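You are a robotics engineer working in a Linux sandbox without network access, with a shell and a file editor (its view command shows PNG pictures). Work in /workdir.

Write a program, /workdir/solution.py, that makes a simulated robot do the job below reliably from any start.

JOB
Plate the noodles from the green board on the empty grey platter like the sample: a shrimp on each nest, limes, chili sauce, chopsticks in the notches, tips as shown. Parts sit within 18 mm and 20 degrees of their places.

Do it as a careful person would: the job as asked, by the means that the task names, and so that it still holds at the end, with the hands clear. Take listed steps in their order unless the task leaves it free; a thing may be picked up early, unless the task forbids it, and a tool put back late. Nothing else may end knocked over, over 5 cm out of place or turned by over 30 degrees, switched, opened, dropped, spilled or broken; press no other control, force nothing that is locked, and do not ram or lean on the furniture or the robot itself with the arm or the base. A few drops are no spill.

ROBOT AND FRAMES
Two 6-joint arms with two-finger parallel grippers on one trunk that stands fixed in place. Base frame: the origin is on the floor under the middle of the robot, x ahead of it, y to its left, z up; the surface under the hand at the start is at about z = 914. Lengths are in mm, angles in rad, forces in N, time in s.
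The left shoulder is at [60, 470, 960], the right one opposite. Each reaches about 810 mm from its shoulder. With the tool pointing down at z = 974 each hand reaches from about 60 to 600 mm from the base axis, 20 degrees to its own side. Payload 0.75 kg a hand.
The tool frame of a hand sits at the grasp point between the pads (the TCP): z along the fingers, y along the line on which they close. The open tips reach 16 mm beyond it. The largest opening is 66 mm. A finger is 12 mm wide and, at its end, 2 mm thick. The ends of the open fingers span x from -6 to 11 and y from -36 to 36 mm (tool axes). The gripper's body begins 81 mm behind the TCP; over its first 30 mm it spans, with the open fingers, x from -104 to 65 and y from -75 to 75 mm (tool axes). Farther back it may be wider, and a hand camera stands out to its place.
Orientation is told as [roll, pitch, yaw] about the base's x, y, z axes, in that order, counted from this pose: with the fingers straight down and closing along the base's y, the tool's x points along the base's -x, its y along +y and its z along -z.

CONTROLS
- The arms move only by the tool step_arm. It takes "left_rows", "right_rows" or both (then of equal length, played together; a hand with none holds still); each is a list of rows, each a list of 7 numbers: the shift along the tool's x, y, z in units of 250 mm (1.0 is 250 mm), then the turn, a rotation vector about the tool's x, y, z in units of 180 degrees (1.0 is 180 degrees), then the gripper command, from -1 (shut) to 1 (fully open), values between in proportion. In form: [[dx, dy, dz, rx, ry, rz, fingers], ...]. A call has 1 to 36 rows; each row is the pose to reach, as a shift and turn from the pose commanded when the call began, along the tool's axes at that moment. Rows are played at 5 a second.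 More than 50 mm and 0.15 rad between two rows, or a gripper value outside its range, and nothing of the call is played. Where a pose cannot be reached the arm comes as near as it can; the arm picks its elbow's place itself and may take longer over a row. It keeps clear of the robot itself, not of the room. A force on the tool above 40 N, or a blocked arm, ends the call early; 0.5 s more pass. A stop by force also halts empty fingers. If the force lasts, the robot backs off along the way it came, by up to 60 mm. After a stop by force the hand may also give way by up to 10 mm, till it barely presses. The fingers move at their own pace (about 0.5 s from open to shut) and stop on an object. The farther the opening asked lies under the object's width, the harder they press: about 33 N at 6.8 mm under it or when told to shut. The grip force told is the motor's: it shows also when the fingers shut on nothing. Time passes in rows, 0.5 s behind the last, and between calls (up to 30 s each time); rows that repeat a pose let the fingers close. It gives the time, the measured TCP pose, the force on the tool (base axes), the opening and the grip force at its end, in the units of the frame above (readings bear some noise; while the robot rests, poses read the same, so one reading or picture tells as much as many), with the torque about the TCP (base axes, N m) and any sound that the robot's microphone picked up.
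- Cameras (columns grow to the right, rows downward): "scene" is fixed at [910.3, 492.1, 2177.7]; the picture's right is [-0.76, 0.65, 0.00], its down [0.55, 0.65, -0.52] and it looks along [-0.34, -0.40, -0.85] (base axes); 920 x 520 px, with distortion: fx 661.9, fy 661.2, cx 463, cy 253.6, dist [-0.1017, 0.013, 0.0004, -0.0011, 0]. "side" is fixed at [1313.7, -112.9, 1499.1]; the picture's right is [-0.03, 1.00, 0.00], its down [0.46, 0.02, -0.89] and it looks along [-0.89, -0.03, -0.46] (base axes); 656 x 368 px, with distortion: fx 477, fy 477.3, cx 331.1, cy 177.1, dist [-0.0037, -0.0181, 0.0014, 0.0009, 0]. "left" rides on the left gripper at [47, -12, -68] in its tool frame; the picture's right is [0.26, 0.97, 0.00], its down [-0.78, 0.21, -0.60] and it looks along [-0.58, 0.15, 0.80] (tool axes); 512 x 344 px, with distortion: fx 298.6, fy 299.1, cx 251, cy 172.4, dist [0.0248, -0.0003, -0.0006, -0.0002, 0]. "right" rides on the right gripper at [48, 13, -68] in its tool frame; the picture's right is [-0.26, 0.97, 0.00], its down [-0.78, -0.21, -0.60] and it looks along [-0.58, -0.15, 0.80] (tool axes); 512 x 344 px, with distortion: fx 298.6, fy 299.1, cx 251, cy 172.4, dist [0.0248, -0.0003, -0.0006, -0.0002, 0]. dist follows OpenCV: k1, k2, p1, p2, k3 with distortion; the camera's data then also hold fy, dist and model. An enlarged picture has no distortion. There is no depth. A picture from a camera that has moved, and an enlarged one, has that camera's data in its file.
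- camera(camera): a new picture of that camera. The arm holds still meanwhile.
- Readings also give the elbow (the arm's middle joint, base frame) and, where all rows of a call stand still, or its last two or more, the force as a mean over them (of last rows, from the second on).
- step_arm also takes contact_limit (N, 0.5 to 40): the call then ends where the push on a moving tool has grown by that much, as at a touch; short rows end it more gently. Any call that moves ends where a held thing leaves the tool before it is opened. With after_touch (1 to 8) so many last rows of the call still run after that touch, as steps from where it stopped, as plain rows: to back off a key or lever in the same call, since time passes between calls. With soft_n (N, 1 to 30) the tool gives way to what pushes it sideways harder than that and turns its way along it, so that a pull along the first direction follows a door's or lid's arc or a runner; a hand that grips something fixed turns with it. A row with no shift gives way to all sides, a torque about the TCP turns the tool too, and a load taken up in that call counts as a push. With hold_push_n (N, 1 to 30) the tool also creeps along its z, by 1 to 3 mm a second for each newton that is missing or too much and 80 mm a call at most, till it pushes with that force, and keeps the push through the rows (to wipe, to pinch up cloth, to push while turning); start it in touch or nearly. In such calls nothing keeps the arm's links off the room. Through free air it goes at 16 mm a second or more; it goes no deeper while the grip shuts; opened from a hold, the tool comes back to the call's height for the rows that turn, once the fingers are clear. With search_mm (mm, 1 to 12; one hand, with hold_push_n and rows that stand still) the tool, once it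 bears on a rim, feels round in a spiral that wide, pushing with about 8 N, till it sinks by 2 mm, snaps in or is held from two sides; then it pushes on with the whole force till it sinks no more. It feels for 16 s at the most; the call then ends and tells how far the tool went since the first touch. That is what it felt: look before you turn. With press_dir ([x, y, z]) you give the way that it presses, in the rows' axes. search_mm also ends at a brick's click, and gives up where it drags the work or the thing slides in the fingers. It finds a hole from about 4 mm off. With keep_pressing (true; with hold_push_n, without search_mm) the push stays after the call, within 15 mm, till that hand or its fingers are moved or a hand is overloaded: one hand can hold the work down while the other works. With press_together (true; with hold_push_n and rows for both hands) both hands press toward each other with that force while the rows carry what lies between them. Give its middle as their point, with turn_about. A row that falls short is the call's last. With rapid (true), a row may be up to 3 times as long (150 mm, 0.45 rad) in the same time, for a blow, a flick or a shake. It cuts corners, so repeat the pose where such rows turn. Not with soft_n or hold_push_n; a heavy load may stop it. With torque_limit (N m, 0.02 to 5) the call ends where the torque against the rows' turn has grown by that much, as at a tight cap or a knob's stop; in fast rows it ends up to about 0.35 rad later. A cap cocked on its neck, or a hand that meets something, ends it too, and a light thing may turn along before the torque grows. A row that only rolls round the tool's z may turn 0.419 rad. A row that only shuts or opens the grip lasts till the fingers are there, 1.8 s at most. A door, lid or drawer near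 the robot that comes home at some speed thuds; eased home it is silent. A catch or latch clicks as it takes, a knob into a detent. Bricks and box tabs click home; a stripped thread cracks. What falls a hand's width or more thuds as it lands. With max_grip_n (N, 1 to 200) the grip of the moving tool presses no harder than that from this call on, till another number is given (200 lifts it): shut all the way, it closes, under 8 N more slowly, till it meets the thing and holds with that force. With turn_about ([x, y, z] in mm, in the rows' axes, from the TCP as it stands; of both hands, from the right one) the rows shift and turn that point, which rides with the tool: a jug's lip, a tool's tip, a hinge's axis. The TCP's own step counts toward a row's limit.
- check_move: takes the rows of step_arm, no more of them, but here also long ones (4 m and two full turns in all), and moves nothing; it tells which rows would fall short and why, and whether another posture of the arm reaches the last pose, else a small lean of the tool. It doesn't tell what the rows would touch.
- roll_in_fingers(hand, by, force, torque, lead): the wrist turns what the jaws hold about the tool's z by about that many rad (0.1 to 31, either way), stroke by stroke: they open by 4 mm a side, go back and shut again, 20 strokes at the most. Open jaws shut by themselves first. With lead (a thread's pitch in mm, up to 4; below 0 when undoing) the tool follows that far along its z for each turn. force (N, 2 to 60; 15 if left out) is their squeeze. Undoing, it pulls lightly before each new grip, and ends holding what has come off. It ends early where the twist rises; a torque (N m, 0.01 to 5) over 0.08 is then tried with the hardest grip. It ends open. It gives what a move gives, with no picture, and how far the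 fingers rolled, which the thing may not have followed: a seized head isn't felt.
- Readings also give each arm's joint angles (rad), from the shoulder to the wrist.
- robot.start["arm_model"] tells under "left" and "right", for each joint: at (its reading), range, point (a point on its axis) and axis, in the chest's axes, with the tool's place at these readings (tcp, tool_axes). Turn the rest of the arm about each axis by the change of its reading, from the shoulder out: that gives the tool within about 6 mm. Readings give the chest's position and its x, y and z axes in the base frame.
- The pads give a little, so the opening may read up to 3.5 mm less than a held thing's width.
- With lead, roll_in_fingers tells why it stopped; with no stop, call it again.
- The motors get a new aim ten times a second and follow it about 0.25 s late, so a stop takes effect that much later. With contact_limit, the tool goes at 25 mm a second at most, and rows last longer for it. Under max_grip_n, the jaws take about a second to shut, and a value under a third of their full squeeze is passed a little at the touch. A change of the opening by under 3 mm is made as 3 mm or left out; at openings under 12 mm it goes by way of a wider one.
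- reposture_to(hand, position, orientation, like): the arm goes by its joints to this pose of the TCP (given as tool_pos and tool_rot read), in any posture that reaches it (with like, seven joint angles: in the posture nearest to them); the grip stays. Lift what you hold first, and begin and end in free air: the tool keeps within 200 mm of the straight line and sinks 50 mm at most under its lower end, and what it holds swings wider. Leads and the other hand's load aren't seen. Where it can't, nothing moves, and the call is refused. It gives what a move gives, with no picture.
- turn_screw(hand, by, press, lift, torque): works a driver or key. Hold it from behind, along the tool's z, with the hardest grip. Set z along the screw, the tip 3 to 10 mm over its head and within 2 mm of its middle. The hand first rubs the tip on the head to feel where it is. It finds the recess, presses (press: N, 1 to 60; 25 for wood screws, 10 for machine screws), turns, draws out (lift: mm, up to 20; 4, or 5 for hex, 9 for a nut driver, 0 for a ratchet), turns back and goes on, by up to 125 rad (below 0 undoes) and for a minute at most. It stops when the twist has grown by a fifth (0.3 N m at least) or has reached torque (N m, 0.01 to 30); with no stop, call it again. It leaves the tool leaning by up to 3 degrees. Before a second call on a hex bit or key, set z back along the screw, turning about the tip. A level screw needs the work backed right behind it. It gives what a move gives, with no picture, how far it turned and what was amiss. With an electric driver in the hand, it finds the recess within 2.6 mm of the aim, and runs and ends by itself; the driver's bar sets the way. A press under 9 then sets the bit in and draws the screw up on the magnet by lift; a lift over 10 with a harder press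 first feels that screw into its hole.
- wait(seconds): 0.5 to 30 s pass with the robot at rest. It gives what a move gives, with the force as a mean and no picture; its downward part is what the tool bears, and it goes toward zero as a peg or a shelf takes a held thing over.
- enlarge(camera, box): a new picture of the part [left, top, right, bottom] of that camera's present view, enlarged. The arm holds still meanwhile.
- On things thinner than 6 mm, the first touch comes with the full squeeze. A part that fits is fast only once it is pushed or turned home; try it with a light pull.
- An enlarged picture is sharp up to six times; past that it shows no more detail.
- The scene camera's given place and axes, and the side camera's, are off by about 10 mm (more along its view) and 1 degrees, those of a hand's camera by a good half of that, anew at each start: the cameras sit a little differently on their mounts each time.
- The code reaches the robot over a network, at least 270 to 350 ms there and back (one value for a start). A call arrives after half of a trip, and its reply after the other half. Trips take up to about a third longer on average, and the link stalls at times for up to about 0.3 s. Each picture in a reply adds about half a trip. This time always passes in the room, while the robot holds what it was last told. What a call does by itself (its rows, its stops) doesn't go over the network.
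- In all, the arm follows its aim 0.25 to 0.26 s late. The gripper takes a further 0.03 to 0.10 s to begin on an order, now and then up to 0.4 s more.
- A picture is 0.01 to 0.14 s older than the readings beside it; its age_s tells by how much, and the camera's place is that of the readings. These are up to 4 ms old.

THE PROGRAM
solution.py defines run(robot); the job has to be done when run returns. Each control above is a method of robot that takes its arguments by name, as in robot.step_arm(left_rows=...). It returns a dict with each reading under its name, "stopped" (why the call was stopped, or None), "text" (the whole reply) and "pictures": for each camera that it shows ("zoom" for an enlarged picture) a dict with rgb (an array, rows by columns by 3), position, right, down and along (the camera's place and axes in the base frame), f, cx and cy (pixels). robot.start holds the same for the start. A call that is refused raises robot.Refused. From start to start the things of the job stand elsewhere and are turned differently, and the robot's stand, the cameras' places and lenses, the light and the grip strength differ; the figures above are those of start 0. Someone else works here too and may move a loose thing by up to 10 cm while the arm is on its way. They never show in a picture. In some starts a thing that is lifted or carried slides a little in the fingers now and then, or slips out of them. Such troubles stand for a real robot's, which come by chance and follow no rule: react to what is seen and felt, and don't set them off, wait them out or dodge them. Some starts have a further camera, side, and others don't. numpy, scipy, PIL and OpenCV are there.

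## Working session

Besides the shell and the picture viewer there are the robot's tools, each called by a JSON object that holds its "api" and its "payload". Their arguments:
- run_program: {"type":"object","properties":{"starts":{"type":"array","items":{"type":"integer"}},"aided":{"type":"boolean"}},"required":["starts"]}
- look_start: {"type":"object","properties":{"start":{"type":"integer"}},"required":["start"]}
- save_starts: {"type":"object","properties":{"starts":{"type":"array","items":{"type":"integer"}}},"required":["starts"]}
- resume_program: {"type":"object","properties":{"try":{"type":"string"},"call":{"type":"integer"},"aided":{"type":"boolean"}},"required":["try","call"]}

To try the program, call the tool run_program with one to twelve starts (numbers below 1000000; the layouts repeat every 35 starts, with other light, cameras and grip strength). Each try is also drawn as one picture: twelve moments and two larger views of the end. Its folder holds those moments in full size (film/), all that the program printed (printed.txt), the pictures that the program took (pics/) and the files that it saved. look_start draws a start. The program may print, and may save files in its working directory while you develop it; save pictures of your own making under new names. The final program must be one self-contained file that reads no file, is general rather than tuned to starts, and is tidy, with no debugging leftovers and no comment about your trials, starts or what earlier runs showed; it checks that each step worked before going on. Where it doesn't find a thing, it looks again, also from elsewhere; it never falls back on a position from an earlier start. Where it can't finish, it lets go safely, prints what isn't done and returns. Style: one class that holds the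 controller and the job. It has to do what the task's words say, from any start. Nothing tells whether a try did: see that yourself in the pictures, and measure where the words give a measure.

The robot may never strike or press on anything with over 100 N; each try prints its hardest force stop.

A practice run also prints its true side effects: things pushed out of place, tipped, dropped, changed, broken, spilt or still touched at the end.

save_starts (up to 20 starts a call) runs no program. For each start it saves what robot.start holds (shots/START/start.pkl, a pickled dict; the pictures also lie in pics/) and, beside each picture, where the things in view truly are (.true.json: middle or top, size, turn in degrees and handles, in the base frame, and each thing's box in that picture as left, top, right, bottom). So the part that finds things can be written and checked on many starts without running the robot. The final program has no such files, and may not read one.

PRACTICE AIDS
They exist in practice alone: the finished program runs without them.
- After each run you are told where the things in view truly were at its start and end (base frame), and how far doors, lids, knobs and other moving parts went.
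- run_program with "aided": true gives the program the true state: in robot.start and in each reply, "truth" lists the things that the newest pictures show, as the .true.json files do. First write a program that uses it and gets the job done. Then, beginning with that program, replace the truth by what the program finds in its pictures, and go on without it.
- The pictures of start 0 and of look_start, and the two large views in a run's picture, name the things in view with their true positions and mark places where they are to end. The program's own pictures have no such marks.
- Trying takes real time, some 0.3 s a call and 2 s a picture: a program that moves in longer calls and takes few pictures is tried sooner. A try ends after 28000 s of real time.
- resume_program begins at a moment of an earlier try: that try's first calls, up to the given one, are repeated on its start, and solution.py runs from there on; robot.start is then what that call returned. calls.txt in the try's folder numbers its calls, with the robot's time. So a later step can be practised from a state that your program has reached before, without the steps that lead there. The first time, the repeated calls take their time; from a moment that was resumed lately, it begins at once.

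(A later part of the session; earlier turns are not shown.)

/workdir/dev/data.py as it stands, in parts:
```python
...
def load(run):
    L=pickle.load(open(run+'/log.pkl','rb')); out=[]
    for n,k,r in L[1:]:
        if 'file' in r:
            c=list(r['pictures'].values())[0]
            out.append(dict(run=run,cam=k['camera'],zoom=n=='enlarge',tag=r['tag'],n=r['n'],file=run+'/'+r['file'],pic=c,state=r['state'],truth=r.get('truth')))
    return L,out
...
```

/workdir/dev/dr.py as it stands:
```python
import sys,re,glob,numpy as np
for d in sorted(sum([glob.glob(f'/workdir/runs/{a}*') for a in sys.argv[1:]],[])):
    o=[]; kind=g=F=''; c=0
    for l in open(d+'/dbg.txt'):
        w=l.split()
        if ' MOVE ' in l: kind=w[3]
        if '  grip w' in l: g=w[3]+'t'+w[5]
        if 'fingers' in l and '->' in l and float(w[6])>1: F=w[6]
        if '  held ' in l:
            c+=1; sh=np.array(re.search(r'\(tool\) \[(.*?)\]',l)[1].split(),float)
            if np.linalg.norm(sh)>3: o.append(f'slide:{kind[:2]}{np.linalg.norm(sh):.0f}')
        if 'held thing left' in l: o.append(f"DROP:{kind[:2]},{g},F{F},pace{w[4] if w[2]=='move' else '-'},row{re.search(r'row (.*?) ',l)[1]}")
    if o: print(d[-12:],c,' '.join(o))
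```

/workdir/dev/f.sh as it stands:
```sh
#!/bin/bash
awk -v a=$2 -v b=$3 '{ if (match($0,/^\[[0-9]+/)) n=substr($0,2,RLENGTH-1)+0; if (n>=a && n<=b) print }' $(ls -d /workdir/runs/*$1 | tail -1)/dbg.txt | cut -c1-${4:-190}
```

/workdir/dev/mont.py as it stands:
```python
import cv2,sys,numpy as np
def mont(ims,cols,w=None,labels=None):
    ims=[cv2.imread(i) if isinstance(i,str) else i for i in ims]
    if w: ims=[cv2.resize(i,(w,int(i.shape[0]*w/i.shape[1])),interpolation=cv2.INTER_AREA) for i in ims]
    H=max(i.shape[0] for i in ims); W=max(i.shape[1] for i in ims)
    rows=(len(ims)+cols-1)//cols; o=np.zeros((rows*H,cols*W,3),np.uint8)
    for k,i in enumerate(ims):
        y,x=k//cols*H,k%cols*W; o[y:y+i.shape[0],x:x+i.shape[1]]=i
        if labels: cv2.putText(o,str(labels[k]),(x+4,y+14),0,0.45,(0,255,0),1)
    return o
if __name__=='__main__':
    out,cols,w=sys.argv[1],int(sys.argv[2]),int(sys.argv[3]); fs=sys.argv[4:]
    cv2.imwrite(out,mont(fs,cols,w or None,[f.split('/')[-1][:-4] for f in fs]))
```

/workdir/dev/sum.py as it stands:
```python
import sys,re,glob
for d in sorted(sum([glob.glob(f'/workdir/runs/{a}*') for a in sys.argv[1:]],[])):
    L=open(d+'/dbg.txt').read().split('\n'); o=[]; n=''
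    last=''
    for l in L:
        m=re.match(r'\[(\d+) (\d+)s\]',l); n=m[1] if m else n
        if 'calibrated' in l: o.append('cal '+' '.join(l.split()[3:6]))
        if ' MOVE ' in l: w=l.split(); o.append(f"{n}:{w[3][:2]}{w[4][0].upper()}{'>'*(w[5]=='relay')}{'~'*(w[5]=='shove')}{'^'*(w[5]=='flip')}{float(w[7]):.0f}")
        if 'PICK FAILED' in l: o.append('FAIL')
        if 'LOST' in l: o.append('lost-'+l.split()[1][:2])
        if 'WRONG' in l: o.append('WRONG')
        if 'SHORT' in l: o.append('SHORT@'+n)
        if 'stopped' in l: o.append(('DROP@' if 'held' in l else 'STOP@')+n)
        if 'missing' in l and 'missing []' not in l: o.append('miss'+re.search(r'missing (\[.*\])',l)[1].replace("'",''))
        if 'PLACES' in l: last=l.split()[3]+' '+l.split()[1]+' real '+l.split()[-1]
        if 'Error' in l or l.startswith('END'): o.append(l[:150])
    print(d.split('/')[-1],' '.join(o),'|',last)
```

View /workdir/runs/030_start465/film.png

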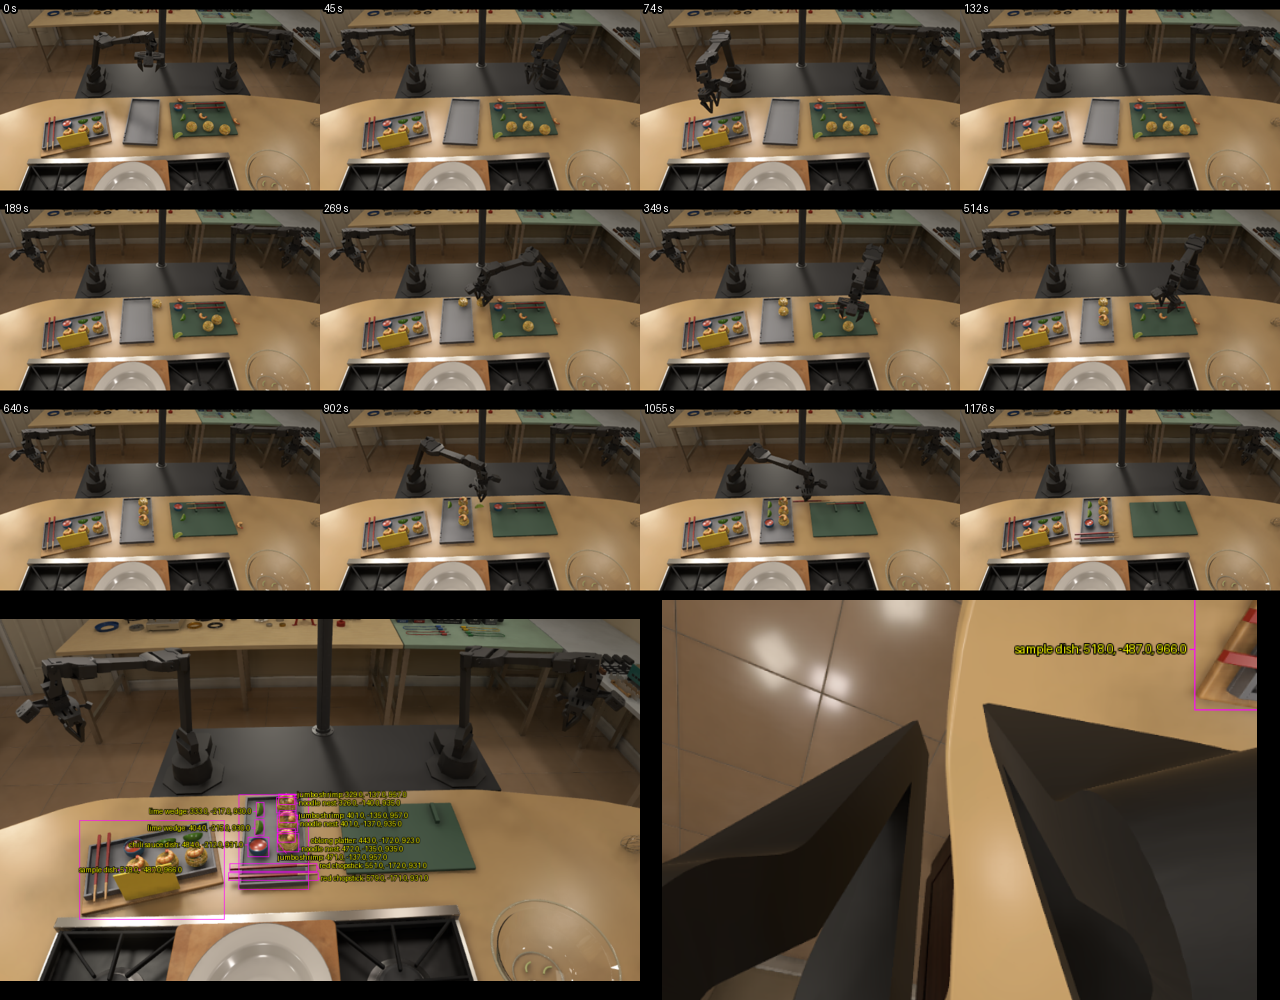

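{"api": "run_program", "payload": {"starts": [467,470,472,474,475,476,477,559], "aided": true}}

```text
start 467: the program ran to its end; ended at 773 s after 309 calls; force stops 0; side effects: none; picture: runs/031_start467/film.png
truly, at the start (base frame, mm): oblong platter middle [496.0, -69.0, 923.0], turned 21.0 degrees; noodle nest middle [532.0, 464.0, 935.0], turned 143.0 degrees; noodle nest middle [487.0, 295.0, 939.0], turned -85.0 degrees; noodle nest middle [553.0, 209.0, 936.0], turned -66.0 degrees; jumbo shrimp middle [431.0, 459.0, 924.0], turned 144.0 degrees; jumbo shrimp middle [408.0, 307.0, 931.0], turned -15.0 degrees; jumbo shrimp middle [407.0, 203.0, 931.0], turned -88.0 degrees; lime wedge middle [505.0, 128.0, 934.0], turned 143.0 degrees; lime wedge middle [421.0, 149.0, 934.0], turned 5.0 degrees; chili sauce dish middle [351.0, 142.0, 935.0], turned -85.0 degrees; red chopstick middle [353.0, 303.0, 942.0], turned -175.0 degrees; red chopstick middle [318.0, 300.0, 942.0], turned -175.0 degrees; garnish board middle [411.0, 272.0, 926.0], turned -85.0 degrees; sample dish middle [466.0, -397.0, 966.0], turned -91.0 degrees
truly, at the end (base frame, mm): oblong platter middle [496.0, -69.0, 923.0], turned 21.0 degrees; noodle nest middle [443.0, -51.0, 935.0], turned 69.0 degrees; noodle nest middle [375.0, -78.0, 935.0], turned -76.0 degrees; noodle nest middle [513.0, -22.0, 935.0], turned -104.0 degrees; jumbo shrimp middle [373.0, -77.0, 957.0], turned 39.0 degrees; jumbo shrimp middle [513.0, -24.0, 957.0], turned 44.0 degrees; jumbo shrimp middle [445.0, -54.0, 957.0], turned 45.0 degrees; lime wedge middle [475.0, -121.0, 930.0], turned 22.0 degrees; lime wedge middle [408.0, -147.0, 930.0], turned 23.0 degrees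; chili sauce dish middle [550.0, -93.0, 931.0], turned -64.0 degrees; red chopstick middle [624.0, -25.0, 931.0], turned 21.0 degrees; red chopstick middle [600.0, -34.0, 931.0], turned 21.0 degrees; sample dish middle [466.0, -397.0, 966.0], turned -91.0 degrees
empty: []

start 470: the program ran to its end; ended at 1182 s after 464 calls; force stops 0; side effects: none; picture: runs/031_start470/film.png
truly, at the start (base frame, mm): oblong platter middle [487.0, -157.0, 923.0], turned 2.0 degrees; noodle nest middle [528.0, 358.0, 939.0], turned 2.0 degrees; noodle nest middle [561.0, 238.0, 936.0], turned 40.0 degrees; noodle nest middle [502.0, 150.0, 939.0], turned -89.0 degrees; jumbo shrimp middle [424.0, 181.0, 931.0], turned -147.0 degrees; jumbo shrimp middle [423.0, 255.0, 931.0], turned -19.0 degrees; jumbo shrimp middle [493.0, 41.0, 927.0], turned 172.0 degrees; lime wedge middle [500.0, 94.0, 934.0], turned 1.0 degrees; lime wedge middle [425.0, 96.0, 934.0], turned 1.0 degrees; chili sauce dish middle [345.0, 75.0, 935.0], turned 100.0 degrees; red chopstick middle [368.0, 254.0, 942.0], turned -179.0 degrees; red chopstick middle [332.0, 254.0, 942.0], turned -179.0 degrees; garnish board middle [423.0, 220.0, 926.0], turned -89.0 degrees
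truly, at the end (base frame, mm): oblong platter middle [487.0, -157.0, 923.0], turned 2.0 degrees; noodle nest middle [444.0, -123.0, 935.0], turned -42.0 degrees; noodle nest middle [369.0, -123.0, 935.0], turned -8.0 degrees; noodle nest middle [514.0, -121.0, 935.0], turned -148.0 degrees; jumbo shrimp middle [518.0, -119.0, 957.0], turned 23.0 degrees; jumbo shrimp middle [445.0, -120.0, 957.0], turned 24.0 degrees; jumbo shrimp middle [370.0, -122.0, 957.0], turned 21.0 degrees; lime wedge middle [411.0, -96.0, 930.0], turned -107.0 degrees; lime wedge middle [377.0, -202.0, 930.0], turned 3.0 degrees; chili sauce dish middle [529.0, -194.0, 931.0], turned -6.0 degrees; red chopstick middle [596.0, -158.0, 931.0], turned 2.0 degrees; red chopstick middle [622.0, -154.0, 932.0], turned 2.0 degrees; sample dish middle [460.0, -568.0, 966.0], turned -98.0 degrees
empty: ['lime']

start 472: the program ran to its end; ended at 1035 s after 416 calls; force stops 0; side effects: none; picture: runs/031_start472/film.png
truly, at the start (base frame, mm): oblong platter middle [514.0, -226.0, 923.0], turned -18.0 degrees; noodle nest middle [533.0, 295.0, 939.0], turned 179.0 degrees; noodle nest middle [551.0, 213.0, 939.0], turned 168.0 degrees; noodle nest middle [576.0, 128.0, 935.0], turned 63.0 degrees; jumbo shrimp middle [417.0, 282.0, 931.0], turned 77.0 degrees; jumbo shrimp middle [434.0, 159.0, 931.0], turned -15.0 degrees; jumbo shrimp middle [441.0, 85.0, 931.0], turned 55.0 degrees; lime wedge middle [533.0, -34.0, 934.0], turned -73.0 degrees; lime wedge middle [448.0, 1.0, 934.0], turned 5.0 degrees; chili sauce dish middle [352.0, -25.0, 935.0], turned -90.0 degrees; red chopstick middle [380.0, 155.0, 942.0], turned -175.0 degrees; red chopstick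 middle [344.0, 151.0, 942.0], turned -175.0 degrees; garnish board middle [437.0, 125.0, 926.0], turned -85.0 degrees
truly, at the end (base frame, mm): oblong platter middle [514.0, -226.0, 923.0], turned -18.0 degrees; noodle nest middle [553.0, -202.0, 935.0], turned 149.0 degrees; noodle nest middle [414.0, -156.0, 935.0], turned 137.0 degrees; noodle nest middle [484.0, -179.0, 935.0], turned -16.0 degrees; jumbo shrimp middle [485.0, -178.0, 957.0], turned 5.0 degrees; jumbo shrimp middle [415.0, -158.0, 957.0], turned 4.0 degrees; jumbo shrimp middle [556.0, -200.0, 957.0], turned 12.0 degrees; lime wedge middle [464.0, -257.0, 930.0], turned -21.0 degrees; lime wedge middle [393.0, -232.0, 930.0], turned -17.0 degrees; chili sauce dish middle [541.0, -277.0, 931.0], turned -119.0 degrees; red chopstick middle [641.0, -268.0, 931.0], turned -18.0 degrees; red chopstick middle [616.0, -261.0, 931.0], turned -18.0 degrees; sample dish middle [461.0, -624.0, 966.0], turned -99.0 degrees
empty: []

start 474: the program ran to its end; ended at 1145 s after 439 calls; force stops 0; side effects: none; picture: runs/031_start474/film.png
truly, at the start (base frame, mm): oblong platter middle [503.0, -152.0, 923.0], turned -82.0 degrees; noodle nest middle [634.0, 367.0, 935.0], turned 53.0 degrees; noodle nest middle [572.0, 272.0, 939.0], turned -88.0 degrees; noodle nest middle [576.0, 184.0, 939.0], turned -88.0 degrees; jumbo shrimp middle [529.0, 381.0, 931.0], turned 92.0 degrees; jumbo shrimp middle [493.0, 287.0, 931.0], turned -18.0 degrees; jumbo shrimp middle [496.0, 212.0, 931.0], turned 52.0 degrees; lime wedge middle [617.0, 112.0, 934.0], turned -88.0 degrees; lime wedge middle [500.0, 128.0, 934.0], turned 2.0 degrees; chili sauce dish middle [365.0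, 85.0, 932.0], turned -171.0 degrees; red chopstick middle [438.0, 285.0, 942.0], turned -178.0 degrees; red chopstick middle [402.0, 284.0, 942.0], turned -178.0 degrees; garnish board middle [495.0, 252.0, 926.0], turned -88.0 degrees
truly, at the end (base frame, mm): oblong platter middle [503.0, -152.0, 923.0], turned -82.0 degrees; noodle nest middle [521.0, -30.0, 935.0], turned -5.0 degrees; noodle nest middle [532.0, -105.0, 935.0], turned -146.0 degrees; noodle nest middle [544.0, -177.0, 935.0], turned -132.0 degrees; jumbo shrimp middle [522.0, -34.0, 957.0], turned -61.0 degrees; jumbo shrimp middle [545.0, -177.0, 957.0], turned -61.0 degrees; jumbo shrimp middle [536.0, -106.0, 957.0], turned -62.0 degrees; lime wedge middle [455.0, -116.0, 930.0], turned -80.0 degrees; lime wedge middle [447.0, -46.0, 930.0], turned -82.0 degrees; chili sauce dish middle [467.0, -196.0, 931.0], turned -168.0 degrees; red chopstick middle [518.0, -285.0, 931.0], turned -82.0 degrees; red chopstick middle [514.0, -259.0, 931.0], turned -82.0 degrees; sample dish middle [577.0, -535.0, 966.0], turned -101.0 degrees
empty: []

start 475: the program ran to its end; ended at 1342 s after 487 calls; force stops 0; side effects: none; picture: runs/031_start475/film.png
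truly, at the start (base frame, mm): oblong platter middle [501.0, -120.0, 923.0], turned -3.0 degrees; noodle nest middle [555.0, 441.0, 936.0], turned 62.0 degrees; noodle nest middle [503.0, 341.0, 939.0], turned 122.0 degrees; noodle nest middle [517.0, 226.0, 939.0], turned -85.0 degrees; jumbo shrimp middle [413.0, 371.0, 931.0], turned 4.0 degrees; jumbo shrimp middle [431.0, 480.0, 925.0], turned 123.0 degrees; jumbo shrimp middle [437.0, 250.0, 931.0], turned 55.0 degrees; lime wedge middle [286.0, 238.0, 919.0], turned -80.0 degrees; lime wedge middle [489.0, 98.0, 919.0], turned -1.0 degrees; chili sauce dish middle [372.0, 131.0, 935.0], turned -13.0 degrees; red chopstick middle [376.0, 321.0, 942.0], turned -175.0 degrees; red chopstick middle [340.0, 318.0, 942.0], turned -175.0 degrees; garnish board middle [433.0, 290.0, 926.0], turned -85.0 degrees
truly, at the end (base frame, mm): oblong platter middle [501.0, -120.0, 923.0], turned -3.0 degrees; noodle nest middle [531.0, -83.0, 935.0], turned -3.0 degrees; noodle nest middle [386.0, -78.0, 935.0], turned 91.0 degrees; noodle nest middle [460.0, -82.0, 935.0], turned -112.0 degrees; jumbo shrimp middle [460.0, -82.0, 957.0], turned 19.0 degrees; jumbo shrimp middle [389.0, -79.0, 957.0], turned 21.0 degrees; jumbo shrimp middle [535.0, -86.0, 957.0], turned 19.0 degrees; lime wedge middle [389.0, -153.0, 925.0], turned 178.0 degrees; lime wedge middle [460.0, -159.0, 930.0], turned -2.0 degrees; chili sauce dish middle [542.0, -164.0, 931.0], turned 175.0 degrees; red chopstick middle [636.0, -129.0, 931.0], turned -3.0 degrees; red chopstick middle [610.0, -126.0, 931.0], turned -3.0 degrees; sample dish middle [513.0, -461.0, 966.0], turned -76.0 degrees
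empty: []

start 476: the program ran to its end; ended at 1250 s after 482 calls; force stops 0; side effects: none; picture: runs/031_start476/film.png
truly, at the start (base frame, mm): oblong platter middle [499.0, -153.0, 923.0], turned 98.0 degrees; noodle nest middle [576.0, 332.0, 939.0], turned 101.0 degrees; noodle nest middle [537.0, 251.0, 939.0], turned -98.0 degrees; noodle nest middle [587.0, 165.0, 935.0], turned -168.0 degrees; jumbo shrimp middle [504.0, 378.0, 931.0], turned 167.0 degrees; jumbo shrimp middle [463.0, 280.0, 931.0], turned -28.0 degrees; jumbo shrimp middle [452.0, 206.0, 931.0], turned 42.0 degrees; lime wedge middle [550.0, 87.0, 934.0], turned 168.0 degrees; lime wedge middle [439.0, 123.0, 934.0], turned -8.0 degrees; chili sauce dish middle [306.0, 130.0, 932.0], turned 0.0 degrees; red chopstick middle [408.0, 288.0, 942.0], turned 172.0 degrees; red chopstick middle [373.0, 293.0, 942.0], turned 172.0 degrees; garnish board middle [457.0, 245.0, 926.0], turned -98.0 degrees
truly, at the end (base frame, mm): oblong platter middle [499.0, -153.0, 923.0], turned 98.0 degrees; noodle nest middle [481.0, -272.0, 935.0], turned 67.0 degrees; noodle nest middle [470.0, -200.0, 935.0], turned -132.0 degrees; noodle nest middle [460.0, -131.0, 935.0], turned 156.0 degrees; jumbo shrimp middle [461.0, -129.0, 957.0], turned 120.0 degrees; jumbo shrimp middle [472.0, -197.0, 957.0], turned 117.0 degrees; jumbo shrimp middle [481.0, -270.0, 957.0], turned 121.0 degrees; lime wedge middle [558.0, -258.0, 930.0], turned 99.0 degrees; lime wedge middle [547.0, -187.0, 930.0], turned 98.0 degrees; chili sauce dish middle [534.0, -108.0, 931.0], turned -67.0 degrees; red chopstick middle [488.0, -44.0, 931.0], turned 98.0 degrees; red chopstick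 middle [485.0, -21.0, 931.0], turned 98.0 degrees; sample dish middle [484.0, -542.0, 966.0], turned -81.0 degrees
empty: []

start 477: the program ran to its end; ended at 1063 s after 412 calls; force stops 0; side effects: none; picture: runs/031_start477/film.png
truly, at the start (base frame, mm): oblong platter middle [492.0, -165.0, 923.0], turned -80.0 degrees; noodle nest middle [523.0, 300.0, 939.0], turned -90.0 degrees; noodle nest middle [496.0, 380.0, 935.0], turned 18.0 degrees; noodle nest middle [532.0, 145.0, 939.0], turned -45.0 degrees; jumbo shrimp middle [559.0, 229.0, 931.0], turned 10.0 degrees; jumbo shrimp middle [445.0, 230.0, 931.0], turned -20.0 degrees; jumbo shrimp middle [445.0, 155.0, 931.0], turned 50.0 degrees; lime wedge middle [516.0, 51.0, 934.0], turned 112.0 degrees; lime wedge middle [445.0, 71.0, 934.0], turned 0.0 degrees; chili sauce dish middle [334.0, 45.0, 935.0], turned 116.0 degrees; red chopstick middle [390.0, 230.0, 942.0], turned 180.0 degrees; red chopstick middle [354.0, 230.0, 942.0], turned 180.0 degrees; garnish board middle [445.0, 195.0, 926.0], turned -90.0 degrees
truly, at the end (base frame, mm): oblong platter middle [492.0, -165.0, 923.0], turned -80.0 degrees; noodle nest middle [534.0, -190.0, 935.0], turned 70.0 degrees; noodle nest middle [506.0, -44.0, 935.0], turned -110.0 degrees; noodle nest middle [521.0, -119.0, 935.0], turned -53.0 degrees; jumbo shrimp middle [520.0, -116.0, 957.0], turned -57.0 degrees; jumbo shrimp middle [535.0, -189.0, 957.0], turned -59.0 degrees; jumbo shrimp middle [509.0, -45.0, 957.0], turned -57.0 degrees; lime wedge middle [445.0, -132.0, 930.0], turned -80.0 degrees; lime wedge middle [433.0, -63.0, 930.0], turned -80.0 degrees; chili sauce dish middle [459.0,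 -212.0, 931.0], turned 84.0 degrees; red chopstick middle [511.0, -297.0, 931.0], turned -81.0 degrees; red chopstick middle [509.0, -271.0, 931.0], turned -81.0 degrees; sample dish middle [531.0, -536.0, 966.0], turned -90.0 degrees
empty: []

start 559: the program ran to its end; ended at 1352 s after 511 calls; force stops 0; side effects: none; picture: runs/031_start559/film.png
truly, at the start (base frame, mm): oblong platter middle [469.0, -169.0, 923.0], turned 16.0 degrees; noodle nest middle [528.0, 381.0, 935.0], turned 103.0 degrees; noodle nest middle [517.0, 210.0, 939.0], turned -88.0 degrees; noodle nest middle [547.0, 137.0, 939.0], turned 19.0 degrees; jumbo shrimp middle [522.0, 276.0, 931.0], turned -179.0 degrees; jumbo shrimp middle [431.0, 290.0, 931.0], turned 46.0 degrees; jumbo shrimp middle [435.0, 193.0, 931.0], turned 118.0 degrees; lime wedge middle [591.0, 57.0, 922.0], turned -91.0 degrees; lime wedge middle [459.0, 91.0, 934.0], turned 152.0 degrees; chili sauce dish middle [356.0, 43.0, 935.0], turned 34.0 degrees; red chopstick middle [384.0, 223.0, 942.0], turned -178.0 degrees; red chopstick middle [348.0, 221.0, 942.0], turned -178.0 degrees; garnish board middle [440.0, 190.0, 926.0], turned -88.0 degrees
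truly, at the end (base frame, mm): oblong platter middle [469.0, -169.0, 923.0], turned 16.0 degrees; noodle nest middle [489.0, -127.0, 935.0], turned -62.0 degrees; noodle nest middle [350.0, -168.0, 935.0], turned -107.0 degrees; noodle nest middle [418.0, -147.0, 935.0], turned -13.0 degrees; jumbo shrimp middle [491.0, -126.0, 957.0], turned 37.0 degrees; jumbo shrimp middle [420.0, -145.0, 957.0], turned 36.0 degrees; jumbo shrimp middle [350.0, -165.0, 957.0], turned 36.0 degrees; lime wedge middle [443.0, -220.0, 930.0], turned 17.0 degrees; lime wedge middle [373.0, -239.0, 930.0], turned 16.0 degrees; chili sauce dish middle [520.0, -198.0, 931.0], turned 38.0 degrees; red chopstick middle [600.0, -136.0, 931.0], turned 15.0 degrees; red chopstick middle [575.0, -142.0, 931.0], turned 15.0 degrees; sample dish middle [524.0, -540.0, 966.0], turned -74.0 degrees
empty: []
```

```bash
cd /workdir/dev; python sum.py 031; python dr.py 031 | cut -c1-220; grep -h "upd lime\|NEW lime\|MOVE lime" ../runs/031_start475/dbg.txt | cut -c1-150
```

```text
031_start467 cal True vote 2.6 41:neL1 59:neL1 80:neL2 100:shL2 WRONG 120:shL2 140:shL4 159:liL>3 180:liR0 199:liL>3 220:liR0 243:diR2 263:stL6 287:stL5 END [] | xxxxxxxxxxx 769s] real 972s
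031_start470 cal True vote 2.8 39:neL>3 58:neR0 76:neL2 98:neL>3 116:neR0 136:shL>4 155:shR1 174:shL>3 192:shR0 212:shR3 233:liL>3 254:liR0 275:liL>3 295:liR0 DROP@305 miss[lime] 316:diR1 miss[lime] 340:stL>6 miss[lime] 362:stR2 miss[lime] 386:stL>6 WRONG miss[lime] 410:stR2 WRONG miss[lime] WRONG WRONG WRONG END ['lime'] | xxxxxx-xxxx 1166s] real 1450s
031_start472 cal True vote 2.7 39:neL>4 59:neR0 79:neL>4 99:neR0 116:neL>5 138:neR0 157:shL>4 181:shR1 200:shL>4 219:shR0 238:shL>4 260:shR0 279:liR2 299:liR3 319:diR0 337:stL>4 357:stR1 376:stL>4 396:stR1 END [] | xxxxxxxxxxx 1032s] real 1269s
031_start474 cal True vote 2.3 41:neL2 62:neL>4 79:neR1 99:neL>4 120:neR1 138:shL>4 156:shR2 174:shL>4 191:shR1 210:shL>3 230:shR0 248:liL2 266:liL~13 278:liL>5 DROP@286 FAIL 291:liL>6 FAIL 303:liL>7 322:liR2 342:diR1 360:stL>4 380:stR1 401:stL>4 419:stR0 END [] | xxxxxxxxxxx 1140s] real 1380s
031_start475 cal True vote 3.7 39:neL3 62:neL3 81:neL2 99:shL>5 117:shR2 139:shL>5 156:shR0 176:shL3 FAIL 181:shL~8 193:shL2 211:liL>3 237:liL>6 FAIL 242:liL~7 247:liR0 269:liL>24 290:liL^20 WRONG 320:liL^22 342:liL~7 347:liR0 367:diL>3 387:diR0 407:stL>7 427:stR4 446:stL>5 467:stR2 END [] | xxxxxxxxxxx 1338s] real 1581s
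031_start476 cal True vote -2.8 39:neL>3 57:neR0 76:neL>3 93:neR0 112:neL>3 133:neR0 151:shL>3 170:shR0 191:shL>3 210:shR0 229:shL>3 248:shR0 268:liL>3 290:liL>7 313:liR0 336:liR~7 341:liR0 DROP@349 FAIL 354:liR2 DROP@367 FAIL 373:liR~7 378:liR3 402:diR2 421:stL3 442:stL>4 463:stR1 END [] | xxxxxxxxxxx 1246s] real 1485s
031_start477 cal True vote 2.4 41:neL2 61:neL>3 78:neR0 95:neL>3 117:neR0 136:shL>4 156:shR1 177:shL>3 196:shR0 215:shL>3 235:shR0 253:liL2 276:liL>3 295:liR0 316:diR0 335:stL>4 356:stR0 373:stL>4 394:stR0 END [] | xxxxxxxxxxx 1059s] real 1302s
031_start559 cal True vote 2.4 39:neL>3 59:neR0 77:neL>3 95:neR0 114:neL>3 132:neR0 151:shL>3 170:shR0 190:shL>3 208:shR0 227:shL>3 247:shR0 267:liL>3 293:liR0 312:liL>21 FAIL 318:liL~26 330:liL>19 350:liR>25 371:liR~8 376:liR^19 WRONG 398:liR4 419:diR0 437:stL>6 WRONG 456:stR2 474:stL>5 492:stR2 END [] | xxxxxxxxxxx 1349s] real 1582s
031_start470 18 DROP:li,w21.5t8,F9.8,pace24,row11
031_start474 19 DROP:li,w52.0t24,F9.8,pace-,row1
031_start475 20 slide:li4
031_start476 20 DROP:li,w21.5t8,F12.6,pace-,row1 DROP:li,w21.5t8,F11.1,pace-,row1
        NEW lime [490.3  96.9 924.4] m0.76 e0.97 err [0.3 2.1 5.4] yaw -179 tilt 0/120
        NEW lime [290.1 236.2 924.4] m0.82 e0.92 err [2.6 0.7 5.4] yaw -179 tilt 0/120
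[211 609s] MOVE lime left relay cost 3.0 [289.1 236.5 924.4] lean 0 -> [330.    0.  924.4] err [2.6 0.8 5.4] yaw -179 tilt 0/120
        upd lime [289.4 236.7 924.4] by 1.0/0 m0.67 e0.80 err [3.4 1.3 5.4] yaw -179 tilt 0/120
        upd lime [330.5   0.2 924.4] by 0.4/2 m0.70 e0.97 err [ 2.9 -0.2  5.4] yaw 180 tilt 0/120
        upd lime [335.2  -6.3 930.1] by 9.6/41 m0.90 e0.91 err [ 7.6 -6.7 11.1] yaw -177 tilt 41/120
[237 668s] MOVE lime left relay cost 5.7 [489.1  97.1 924.4] lean 0 -> [360.   60.  924.4] err [0.3 2.  5.4] yaw -179 tilt 0/120
        upd lime [488.4  97.9 924.4] by 0.8/1 m0.85 e0.79 err [-0.4  2.7  5.4] yaw -180 tilt 0/120 lines [0.005, 0.78] OVERTURNED
[242 692s] MOVE lime left shove cost 7.3 [335.1  -6.1 930.1] lean 41 -> [361.2  33.3 932.5] err [ 7.6 -6.7 11.1] yaw -177 tilt 41/120
        upd lime [330.4   0.5 924.4] by 9.7/41 m0.72 e0.97 err [ 3.  -0.3  5.4] yaw 179 tilt 0/120
[247 719s] MOVE lime right final cost 0.1 [330.4   0.4 924.4] lean 0 -> [ 385.9 -159.9  930.4] err [ 3.  -0.3  5.4] yaw 179 tilt 0/120
        upd lime [330.1  -0.9 924.4] by 1.3/0 m0.75 e0.96 err [ 2.6 -1.4  5.4] yaw 180 tilt 0/120
        upd lime [ 387.3 -159.8  930.4] by 1.2/0 m0.92 e1.00 err [-0.  -3.3  5.4] yaw -180 tilt 0/120
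[269 770s] MOVE lime left relay cost 23.5 [488.4  97.6 924.4] lean 0 -> [330.   30.  924.4] err [-0.5  2.3  5.4] yaw -180 tilt 0/120
        upd lime [488.3  98.6 924.4] by 1.0/0 m0.71 e0.98 err [-0.8  3.1  5.4] yaw -179 tilt 0/120
        upd lime [335.4  27.3 924.4] by 5.3/4 m0.81 e0.69 err [ 3.5 -0.3  5.4] yaw 176 tilt 0/120
[290 827s] MOVE lime left flip cost 20.4 [335.4  27.3 924.4] lean 0 -> [330.    0.  924.4] err [ 3.4 -0.4  5.4] yaw 176 tilt 0/120
        upd lime [334.7  26.9 924.4] by 0.6/2 m0.84 e0.92 err [ 3.  -0.8  5.4] yaw 179 tilt 0/120
        upd lime [336.   26.1 924.4] by 0.6/0 m0.83 e0.98 err [ 2.3 -1.6  5.4] yaw 178 tilt 0/120
[320 922s] MOVE lime left flip cost 22.4 [336.   26.2 924.4] lean 0 -> [330.    0.  924.4] err [ 2.3 -1.5  5.4] yaw 178 tilt 0/120
        upd lime [335.9  25.6 924.4] by 0.5/1 m0.72 e0.98 err [ 2.5 -2.   5.4] yaw 180 tilt 0/120
        upd lime [325.8  -2.2 924.4] by 4.6/3 m0.84 e1.00 err [1.3 1.5 0.4] yaw -2 tilt 0/0
        upd lime [329.5  -9.9 929.9] by 9.9/42 m0.87 e0.94 err [ 5.  -6.2  5.9] yaw 3 tilt 41/0
[342 985s] MOVE lime left shove cost 7.3 [329.5  -9.8 929.9] lean 41 -> [356.1  30.5 932.5] err [ 5.  -6.1  5.9] yaw 3 tilt 41/0
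        upd lime [325.   -2.5 924.4] by 9.7/41 m0.71 e0.94 err [0.4 0.5 0.4] yaw 0 tilt 0/0
[347 1009s] MOVE lime right final cost 0.1 [325.   -2.7 924.4] lean 0 -> [ 458.1 -163.   930.4] err [0.3 0.2 0.4] yaw 0 tilt 0/0
        upd lime [324.6  -3.9 924.4] by 1.3/0 m0.76 e0.94 err [-0.4 -0.9  0.4] yaw 0 tilt 0/0
        upd lime [ 459.  -162.7  930.4] by 1.2/1 m0.92 e1.00 err [-0.7 -1.6  0.4] yaw 0 tilt 0/0
```

```bash
cd /workdir/dev; ./f.sh 470 303 316 170; ./f.sh 470 428 470 130 | grep -v "move [lr] " | head -40; python dr.py 02[3-9] 031 | grep -o "^[0-9_a-z]*\|DROP:[a-z]*,[^ ]*pace24[^ ]*" | paste -sd' ' | sed 's/ \(0[0-9][0-9]_\)/\n\1/g' | grep DROP; cat pv.py
```

```text
[303 804s]    move r 3 to [334.9 -20.3 941.3] err [1.1 0.5 1.9] 0.4 up -1.4 w 20.1 10.0   
[304 805s]    fingers 14.6 -> 20.1 9.8 
[305 809s]    move r 24 to [ 457.7 -196.   953.5] err [-30.9  66.1  48.7] 13.5 up -1.6 w 13.9 0.0 stopped in row 11 (right hand): the held thing left the tool; the comm  
[306 810s]    fingers 14.6 -> 13.9 0.1 
[307 812s]    fingers 14.6 -> 13.9 0.0 
[308 813s]    fingers 31.1 -> 30.9 0.0 
[309 815s]    move r 10 to [ 424.9 -123.5 1052.1] err [ 0.1 -0.6  8.5] 1.3 up -2.3 w 30.9 0.0   
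[310 821s]    move r 42 to [ 250. -700. 1140.] err [-1.3  1.1  0.9] 0.4 up 0.2 w 30.9 0.0   
[311 821s]   see scene p9 b10 
[312 821s]   see scene p9 b10 
[313 821s]   see scene p9 b10 
[314 821s]   see scene p9 b10 
[315 821s]   see scene p9 b10 
[316 821s]   see scene p9 b10 
[316 821s] PLACES xxxxxx-x--- missing ['lime'] real 1054s
[316 821s] MOVE dish right final cost 0.9 [342.7  76.3 935. ] lean 0 -> [ 527.4 -195.4  931. ] err [-0.8  0.1  0. ] yaw 0 tilt 0/0
[316 821s]   grip w51.5 tilt 16 at [342.9  76.5 945.4]
[429 1094s]   see scene p10 b10 
[430 1094s]   see scene p9 b10 
[431 1094s]   see scene p10 b10 
[432 1094s]   see scene p9 b10 
[433 1094s]   see scene p10 b10 
[434 1094s]   see scene p10 b10 
[434 1094s] PLACES xxxxxx-xxxx missing ['lime'] real 1373s
[436 1111s]   see left b9 
[438 1114s]   see left p4 b10 WRONG
[440 1118s]   see left p9 b10 
[442 1122s]   see left p4 b10 
[444 1126s]   see left b10 
[446 1130s]   see left b10 
[449 1141s]   see right p4 WRONG
[451 1145s]   see right p9 b0 WRONG
[453 1150s]   see right p10 
[455 1153s]   see right p10 b10 
[457 1157s]   see right p8 b10 
        NEW lime [404.7 -91.8 932.1] m0.92 e0.90 err [-5.   2.6  2.1] yaw -176 tilt 112/125
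[459 1166s]   see scene p10 b10 
        upd lime [405.  -93.7 931. ] by 2.2/11 m0.84 e0.76 err [-4.6  0.6  1. ] yaw 178 tilt 110/125
[460 1166s]   see scene p10 b10 
[460 1166s] PLACES xxxxxx-xxxx missing [] real 1430s
[461 1166s]   see scene p10 b10 
[462 1166s]   see scene p10 b10 
[462 1166s] PLACES xxxxxx-xxxx missing [] real 1440s
[463 1166s]   see scene p10 b10 
[464 1166s]   see scene p10 b10 
[464 1166s] PLACES xxxxxx-xxxx missing [] real 1450s
END ['lime']
023_start223 DROP:ne,w57.0t24,F4.0,pace24,row7 DROP:ne,w57.0t16,F3.6,pace24,row5 DROP:ne,w57.0t24,F3.3,pace24,row6 DROP:sh,w41.0t32,F3.4,pace24,row19
025_start288 DROP:li,w52.0t16,F9.3,pace24,row7
025_start299 DROP:ne,w57.0t16,F3.3,pace24,row13 DROP:li,w52.0t16,F10.0,pace24,row9
025_start306 DROP:ne,w57.0t20,F3.9,pace24,row9
025_start311 DROP:di,w51.5t32,F10.2,pace24,row11
026_start321 DROP:ne,w57.0t24,F3.9,pace24,row7 DROP:sh,w43.0t32,F4.0,pace24,row20
026_start331 DROP:sh,w43.0t40,F4.7,pace24,row36
027_start401 DROP:sh,w43.5t48,F3.0,pace24,row19
028_start420 DROP:li,w21.5t8,F9.6,pace24,row21
029_start458 DROP:li,w21.5t18,F10.5,pace24,row5
029_start468 DROP:li,w21.5t11,F10.5,pace24,row5 DROP:li,w52.0t0,F10.9,pace24,row30
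031_start470 DROP:li,w21.5t8,F9.8,pace24,row11
# python pv.py run:n ... -> raw pictures of calls
from replay import *
from mont import mont
import glob,os
ims=[]
for a in sys.argv[1:]:
    f,k=a.split(':'); d=glob.glob(f'/workdir/runs/*{f}')[-1]; R=Replay(os.path.basename(d))
    for kk in k.split(','):
        im=R.get(int(kk))['pictures'].popitem()[1]['rgb'][...,::-1].copy(); im=cv2.resize(im,(690,390)); cv2.putText(im,f'{f}:{kk}',(5,20),0,.6,(0,0,255),2); ims.append(im)
cv2.imwrite('/tmp/m.png',mont(ims,2))
```

```bash
cd /workdir/dev; ./f.sh 475 290 320 170 | grep -v "see scene" | grep -v "move [lr] 42"
```

```text
[290 827s] PLACES xxxxxx-x--- missing [] real 1043s
[290 827s] MOVE lime left flip cost 20.4 [335.4  27.3 924.4] lean 0 -> [330.    0.  924.4] err [ 3.4 -0.4  5.4] yaw 176 tilt 0/120
[290 827s]   grip w52.0 tilt 48 at [334.6  27.8 931.8]
[292 842s]    move l 36 to [305.   47.7 963.9] err [ 0.1 -0.2  1.6] 0.4 up 1.9 w 64.0 0.3   
[293 842s]   see left p6 b7 
        upd lime [334.7  26.9 924.4] by 0.6/2 m0.84 e0.92 err [ 3.  -0.8  5.4] yaw 179 tilt 0/120
[293 842s]   grip w52.0 tilt 48 at [333.9  27.5 931.8]
[294 845s]    move l 8 to [311.1  41.4 955.9] err [ 0.5 -0.4  0.6] 0.4 up 0.0 w 64.0 0.0   
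[295 847s]    move l 6 to [333.9  27.5 933.8] err [-0.4  0.1  0.6] 0.3 up 1.1 w 64.0 0.0   
[296 848s]    move l 3 to [333.9  27.5 930.8] err [ 0.9 -1.1  0.8] 0.4 up 1.0 w 64.0 0.0   
[297 850s]    move l 3 to [333.9  27.5 929.8] err [ 0.5 -0.4  1.2] 0.2 up 3.3 w 64.0 0.0   
[298 851s]    move l 3 to [333.9  27.5 928.8] err [ 0.4 -1.1  2.1] 0.3 up 3.6 w 64.3 0.4   
[299 854s]    fingers 35.4 -> 50.2 10.2 
[300 855s]    move l 3 to [334.9  26.1 939.9] err [-0.1 -1.1 -2.3] 0.2 up -2.6 w 49.9 9.5   
[301 856s]    fingers 35.4 -> 49.9 10.0 
[303 866s]    move l 24 to [318.7   2.  943.6] err [ -57.6 -127.4  260. ] 176.8 up 1.3 w 49.9 10.1   
[304 868s]    fingers 35.4 -> 49.9 9.5 
[306 881s]    move l 24 to [318.7   2.  943.6] err [ -59.6 -126.   259.6] 176.9 up 1.1 w 49.9 10.0   
[307 882s]    fingers 35.4 -> 49.9 9.8 
[309 896s]    move l 24 to [318.7   2.  943.6] err [ -55.8 -128.4  260.9] 177.0 up 1.5 w 49.9 9.7   
[310 898s]    fingers 35.4 -> 49.9 9.7 
[311 899s]    fingers 35.4 -> 49.9 10.1 
[312 907s]    move l 24 to [334.9  26.1 945.9] err [-0.9  0.3  1.9] 0.5 up 1.1 w 49.9 10.2   
[313 908s]    move l 6 to [334.9  26.1 937.9] err [0.8 0.3 0. ] 0.4 up 0.3 w 49.9 10.2   
[314 909s]    move l 3 to [334.9  26.1 930.9] err [1.3 0.2 1.3] 0.5 up 0.8 w 49.9 9.3   
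[315 911s]    fingers 61.2 -> 60.8 0.0 
[316 913s]    move l 10 to [303.8  46.3 964.2] err [ 0.9 -1.  -0.5] 0.2 up -1.8 w 60.8 0.2   
[317 913s]   see left p6 b3 WRONG
        upd lime [336.   26.1 924.4] by 0.6/0 m0.83 e0.98 err [ 2.3 -1.6  5.4] yaw 178 tilt 0/120
[320 922s] PLACES xxxxxx-x--- missing [] real 1154s
[320 922s] MOVE lime left flip cost 22.4 [336.   26.2 924.4] lean 0 -> [330.    0.  924.4] err [ 2.3 -1.5  5.4] yaw 178 tilt 0/120
[320 922s]   grip w52.0 tilt 40 at [333.1  28.  928.9]
```

```bash
cd /workdir/dev; cat > mvs.py <<'E'
import pickle,sys,glob,numpy as np
np.set_printoptions(precision=2,suppress=True,linewidth=200)
f=open(glob.glob(f'/workdir/runs/*{sys.argv[1]}')[-1]+'/moves.pkl','rb')
while True:
    try: m=pickle.load(f)
    except EOFError: break
    if str(m['n']) in sys.argv[2:]: print(m['n'],len(m['aims']),m['q0']); print(m['aims'][::max(len(m['aims'])//14,1)]); print(m['q1'])
E
python mvs.py 475 303; ./f.sh 475 328 338 150 | grep "move l 24"; ./f.sh 559 376 398 150 | grep -v "see scene"; cat ../runs/02[3-9]*/dbg.txt ../runs/031*/dbg.txt | grep "   move" | awk '{for(i=1;i<=NF;i++) if($i=="up"){ if ($(i-1)>12) print}}' | grep -v stopped | cut -c1-130 | head
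```

```text
303 40 [-1.22  0.28  1.85  1.13  0.51 -1.5 ]
[[-1.22  0.24  1.83  1.09  0.52 -1.45]
 [-1.21  0.21  1.85  1.11  0.49 -1.41]
 [-1.19  0.19  1.91  1.29  0.39 -1.48]
 [-1.17  0.18  1.96  1.55  0.29 -1.61]
 [-1.14  0.18  2.    1.95  0.22 -1.86]
 [-1.1   0.17  2.03  2.5   0.18 -2.23]
 [-1.06  0.19  2.05  3.    0.17 -2.63]
 [-1.04  0.2   2.05  3.    0.19 -2.81]
 [-1.02  0.2   2.03  3.    0.19 -2.94]
 [-0.99  0.2   2.    3.    0.21 -3.02]
 [-0.97  0.21  1.96  3.    0.21 -3.02]
 [-0.98  0.21  1.91  3.    0.22 -3.02]
 [-1.    0.22  1.85  3.    0.26 -3.02]
 [-1.04  0.23  1.79  3.    0.34 -3.02]
 [-1.09  0.25  1.73  3.    0.44 -3.02]
 [-1.15  0.27  1.67  3.    0.56 -3.02]
 [-1.21  0.31  1.62  3.    0.68 -3.02]
 [-1.26  0.35  1.56  3.    0.81 -3.02]
 [-1.31  0.4   1.51  3.    0.93 -3.02]
 [-1.33  0.43  1.5   3.    0.98 -3.02]]
[-1.33  0.45  1.5   3.    0.96 -3.02]
[333 969s]    move l 24 to [320.4   1.7 946.1] err [0.6 0.4 0.7] 0.5 up 1.8 w 49.9 9.6   
[376 1017s] PLACES xxxxxx-x--- missing [] real 1254s
[376 1017s] MOVE lime right flip cost 19.0 [361.3 -76.1 924.4] lean 0 -> [360.  -45.  924.4] err [ 1.7 -3.   5.4] yaw 180 tilt 0/120
[376 1017s]   grip w52.0 tilt 40 at [359.  -73.4 928.9]
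[377 1032s]    move r 36 to [338.8 -50.1 965.7] err [-0.4  1.6 -0.8] 0.4 up -1.4 w 64.3 0.1   
[378 1032s]   see right p10 b10 
        upd lime [361.5 -76.3 924.4] by 0.3/0 m0.73 e0.98 err [ 1.9 -2.9  5.4] yaw 180 tilt 0/120
[378 1032s]   grip w52.0 tilt 40 at [359.3 -73.7 928.9]
[379 1034s]    move r 8 to [344.2 -56.1 956.5] err [2.8 0.8 2.3] 0.5 up 0.7 w 64.3 0.0   
[380 1036s]    move r 6 to [359.3 -73.7 930.9] err [ 1.6 -0.7  1.3] 0.5 up -1.1 w 64.3 0.1   
[381 1037s]    move r 6 to [359.3 -73.7 930.9] err [ 0.7  0.3 -0.5] 0.6 up -0.3 w 64.3 0.0   
[382 1038s]    move r 3 to [359.3 -73.7 927.9] err [0.8 1.  0.4] 0.3 up 0.6 w 64.6 1.0   
[383 1039s]    move r 3 to [359.3 -73.7 926.9] err [0.9 1.3 1.2] 0.2 up 4.5 w 64.3 0.2   
[384 1042s]    fingers 35.4 -> 50.4 9.3 
[385 1043s]    move r 3 to [359.1 -72.6 937.1] err [ 0.1  1.3 -0.7] 0.3 up -2.8 w 49.9 9.6   
[386 1044s]    fingers 35.4 -> 49.9 10.3 
[388 1053s]    move r 24 to [351.4 -43.5 946.7] err [-1.3  2.2  0.9] 0.5 up 1.4 w 49.9 9.9   
[389 1053s]   held lime shift(tool) [-0.2  0.  -0. ] turn [ 0.4 -1.1  0.1] m0.03 e0.43 err [-6.4  0.6 -5.3] yaw 180 tilt 91/30
[389 1053s]   see right b5 
[390 1055s]    move r 6 to [351.3 -43.6 938.6] err [0.6 1.3 1.8] 0.5 up 0.7 w 49.9 9.7   
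[391 1056s]    move r 6 to [351.3 -43.6 938.6] err [0.6 1.  0.1] 0.5 up -1.3 w 49.9 9.6   
[392 1058s]    move r 3 to [351.3 -43.6 931.6] err [0.3 1.9 0.6] 0.3 up 2.8 w 49.9 9.7   
[393 1059s]    fingers 61.4 -> 61.7 0.0 
[394 1061s]    move r 10 to [313.6 -35.3 965.2] err [ 0.1  0.2 -1.9] 0.1 up -2.5 w 61.9 0.1   
[395 1061s]   see right p8 b1 WRONG
        upd lime [358.1 -42.9 924.4] by 2.1/3 m0.81 e0.98 err [ 2.5 -0.4  0.4] yaw 1 tilt 0/0
[396 1070s]    move r 42 to [ 250. -700. 1140.] err [-0.3  0.5  1.4] 0.4 up -0.4 w 61.9 0.1   
        upd lime [362.1 -48.9 930. ] by 9.2/42 m0.95 e0.98 err [ 6.5 -6.4  6. ] yaw 2 tilt 42/0
[398 1070s] PLACES xxxxxx-x--- missing [] real 1309s
[398 1070s] MOVE lime right final cost 3.7 [362.1 -48.7 930. ] lean 42 -> [ 441.8 -222.5  930.4] err [ 6.5 -6.3  6. ] yaw 2 tilt 42/0
[398 1070s]   grip w52.0 tilt 34 at [362.2 -48.5 933.4]
[303 866s]    move l 24 to [318.7   2.  943.6] err [ -57.6 -127.4  260. ] 176.8 up 1.3 w 49.9 10.1   
[306 881s]    move l 24 to [318.7   2.  943.6] err [ -59.6 -126.   259.6] 176.9 up 1.1 w 49.9 10.0   
[309 896s]    move l 24 to [318.7   2.  943.6] err [ -55.8 -128.4  260.9] 177.0 up 1.5 w 49.9 9.7   
```

```bash
cd /workdir/dev; python pv.py 470:311,457,453,459
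```

```text
(no output)
```

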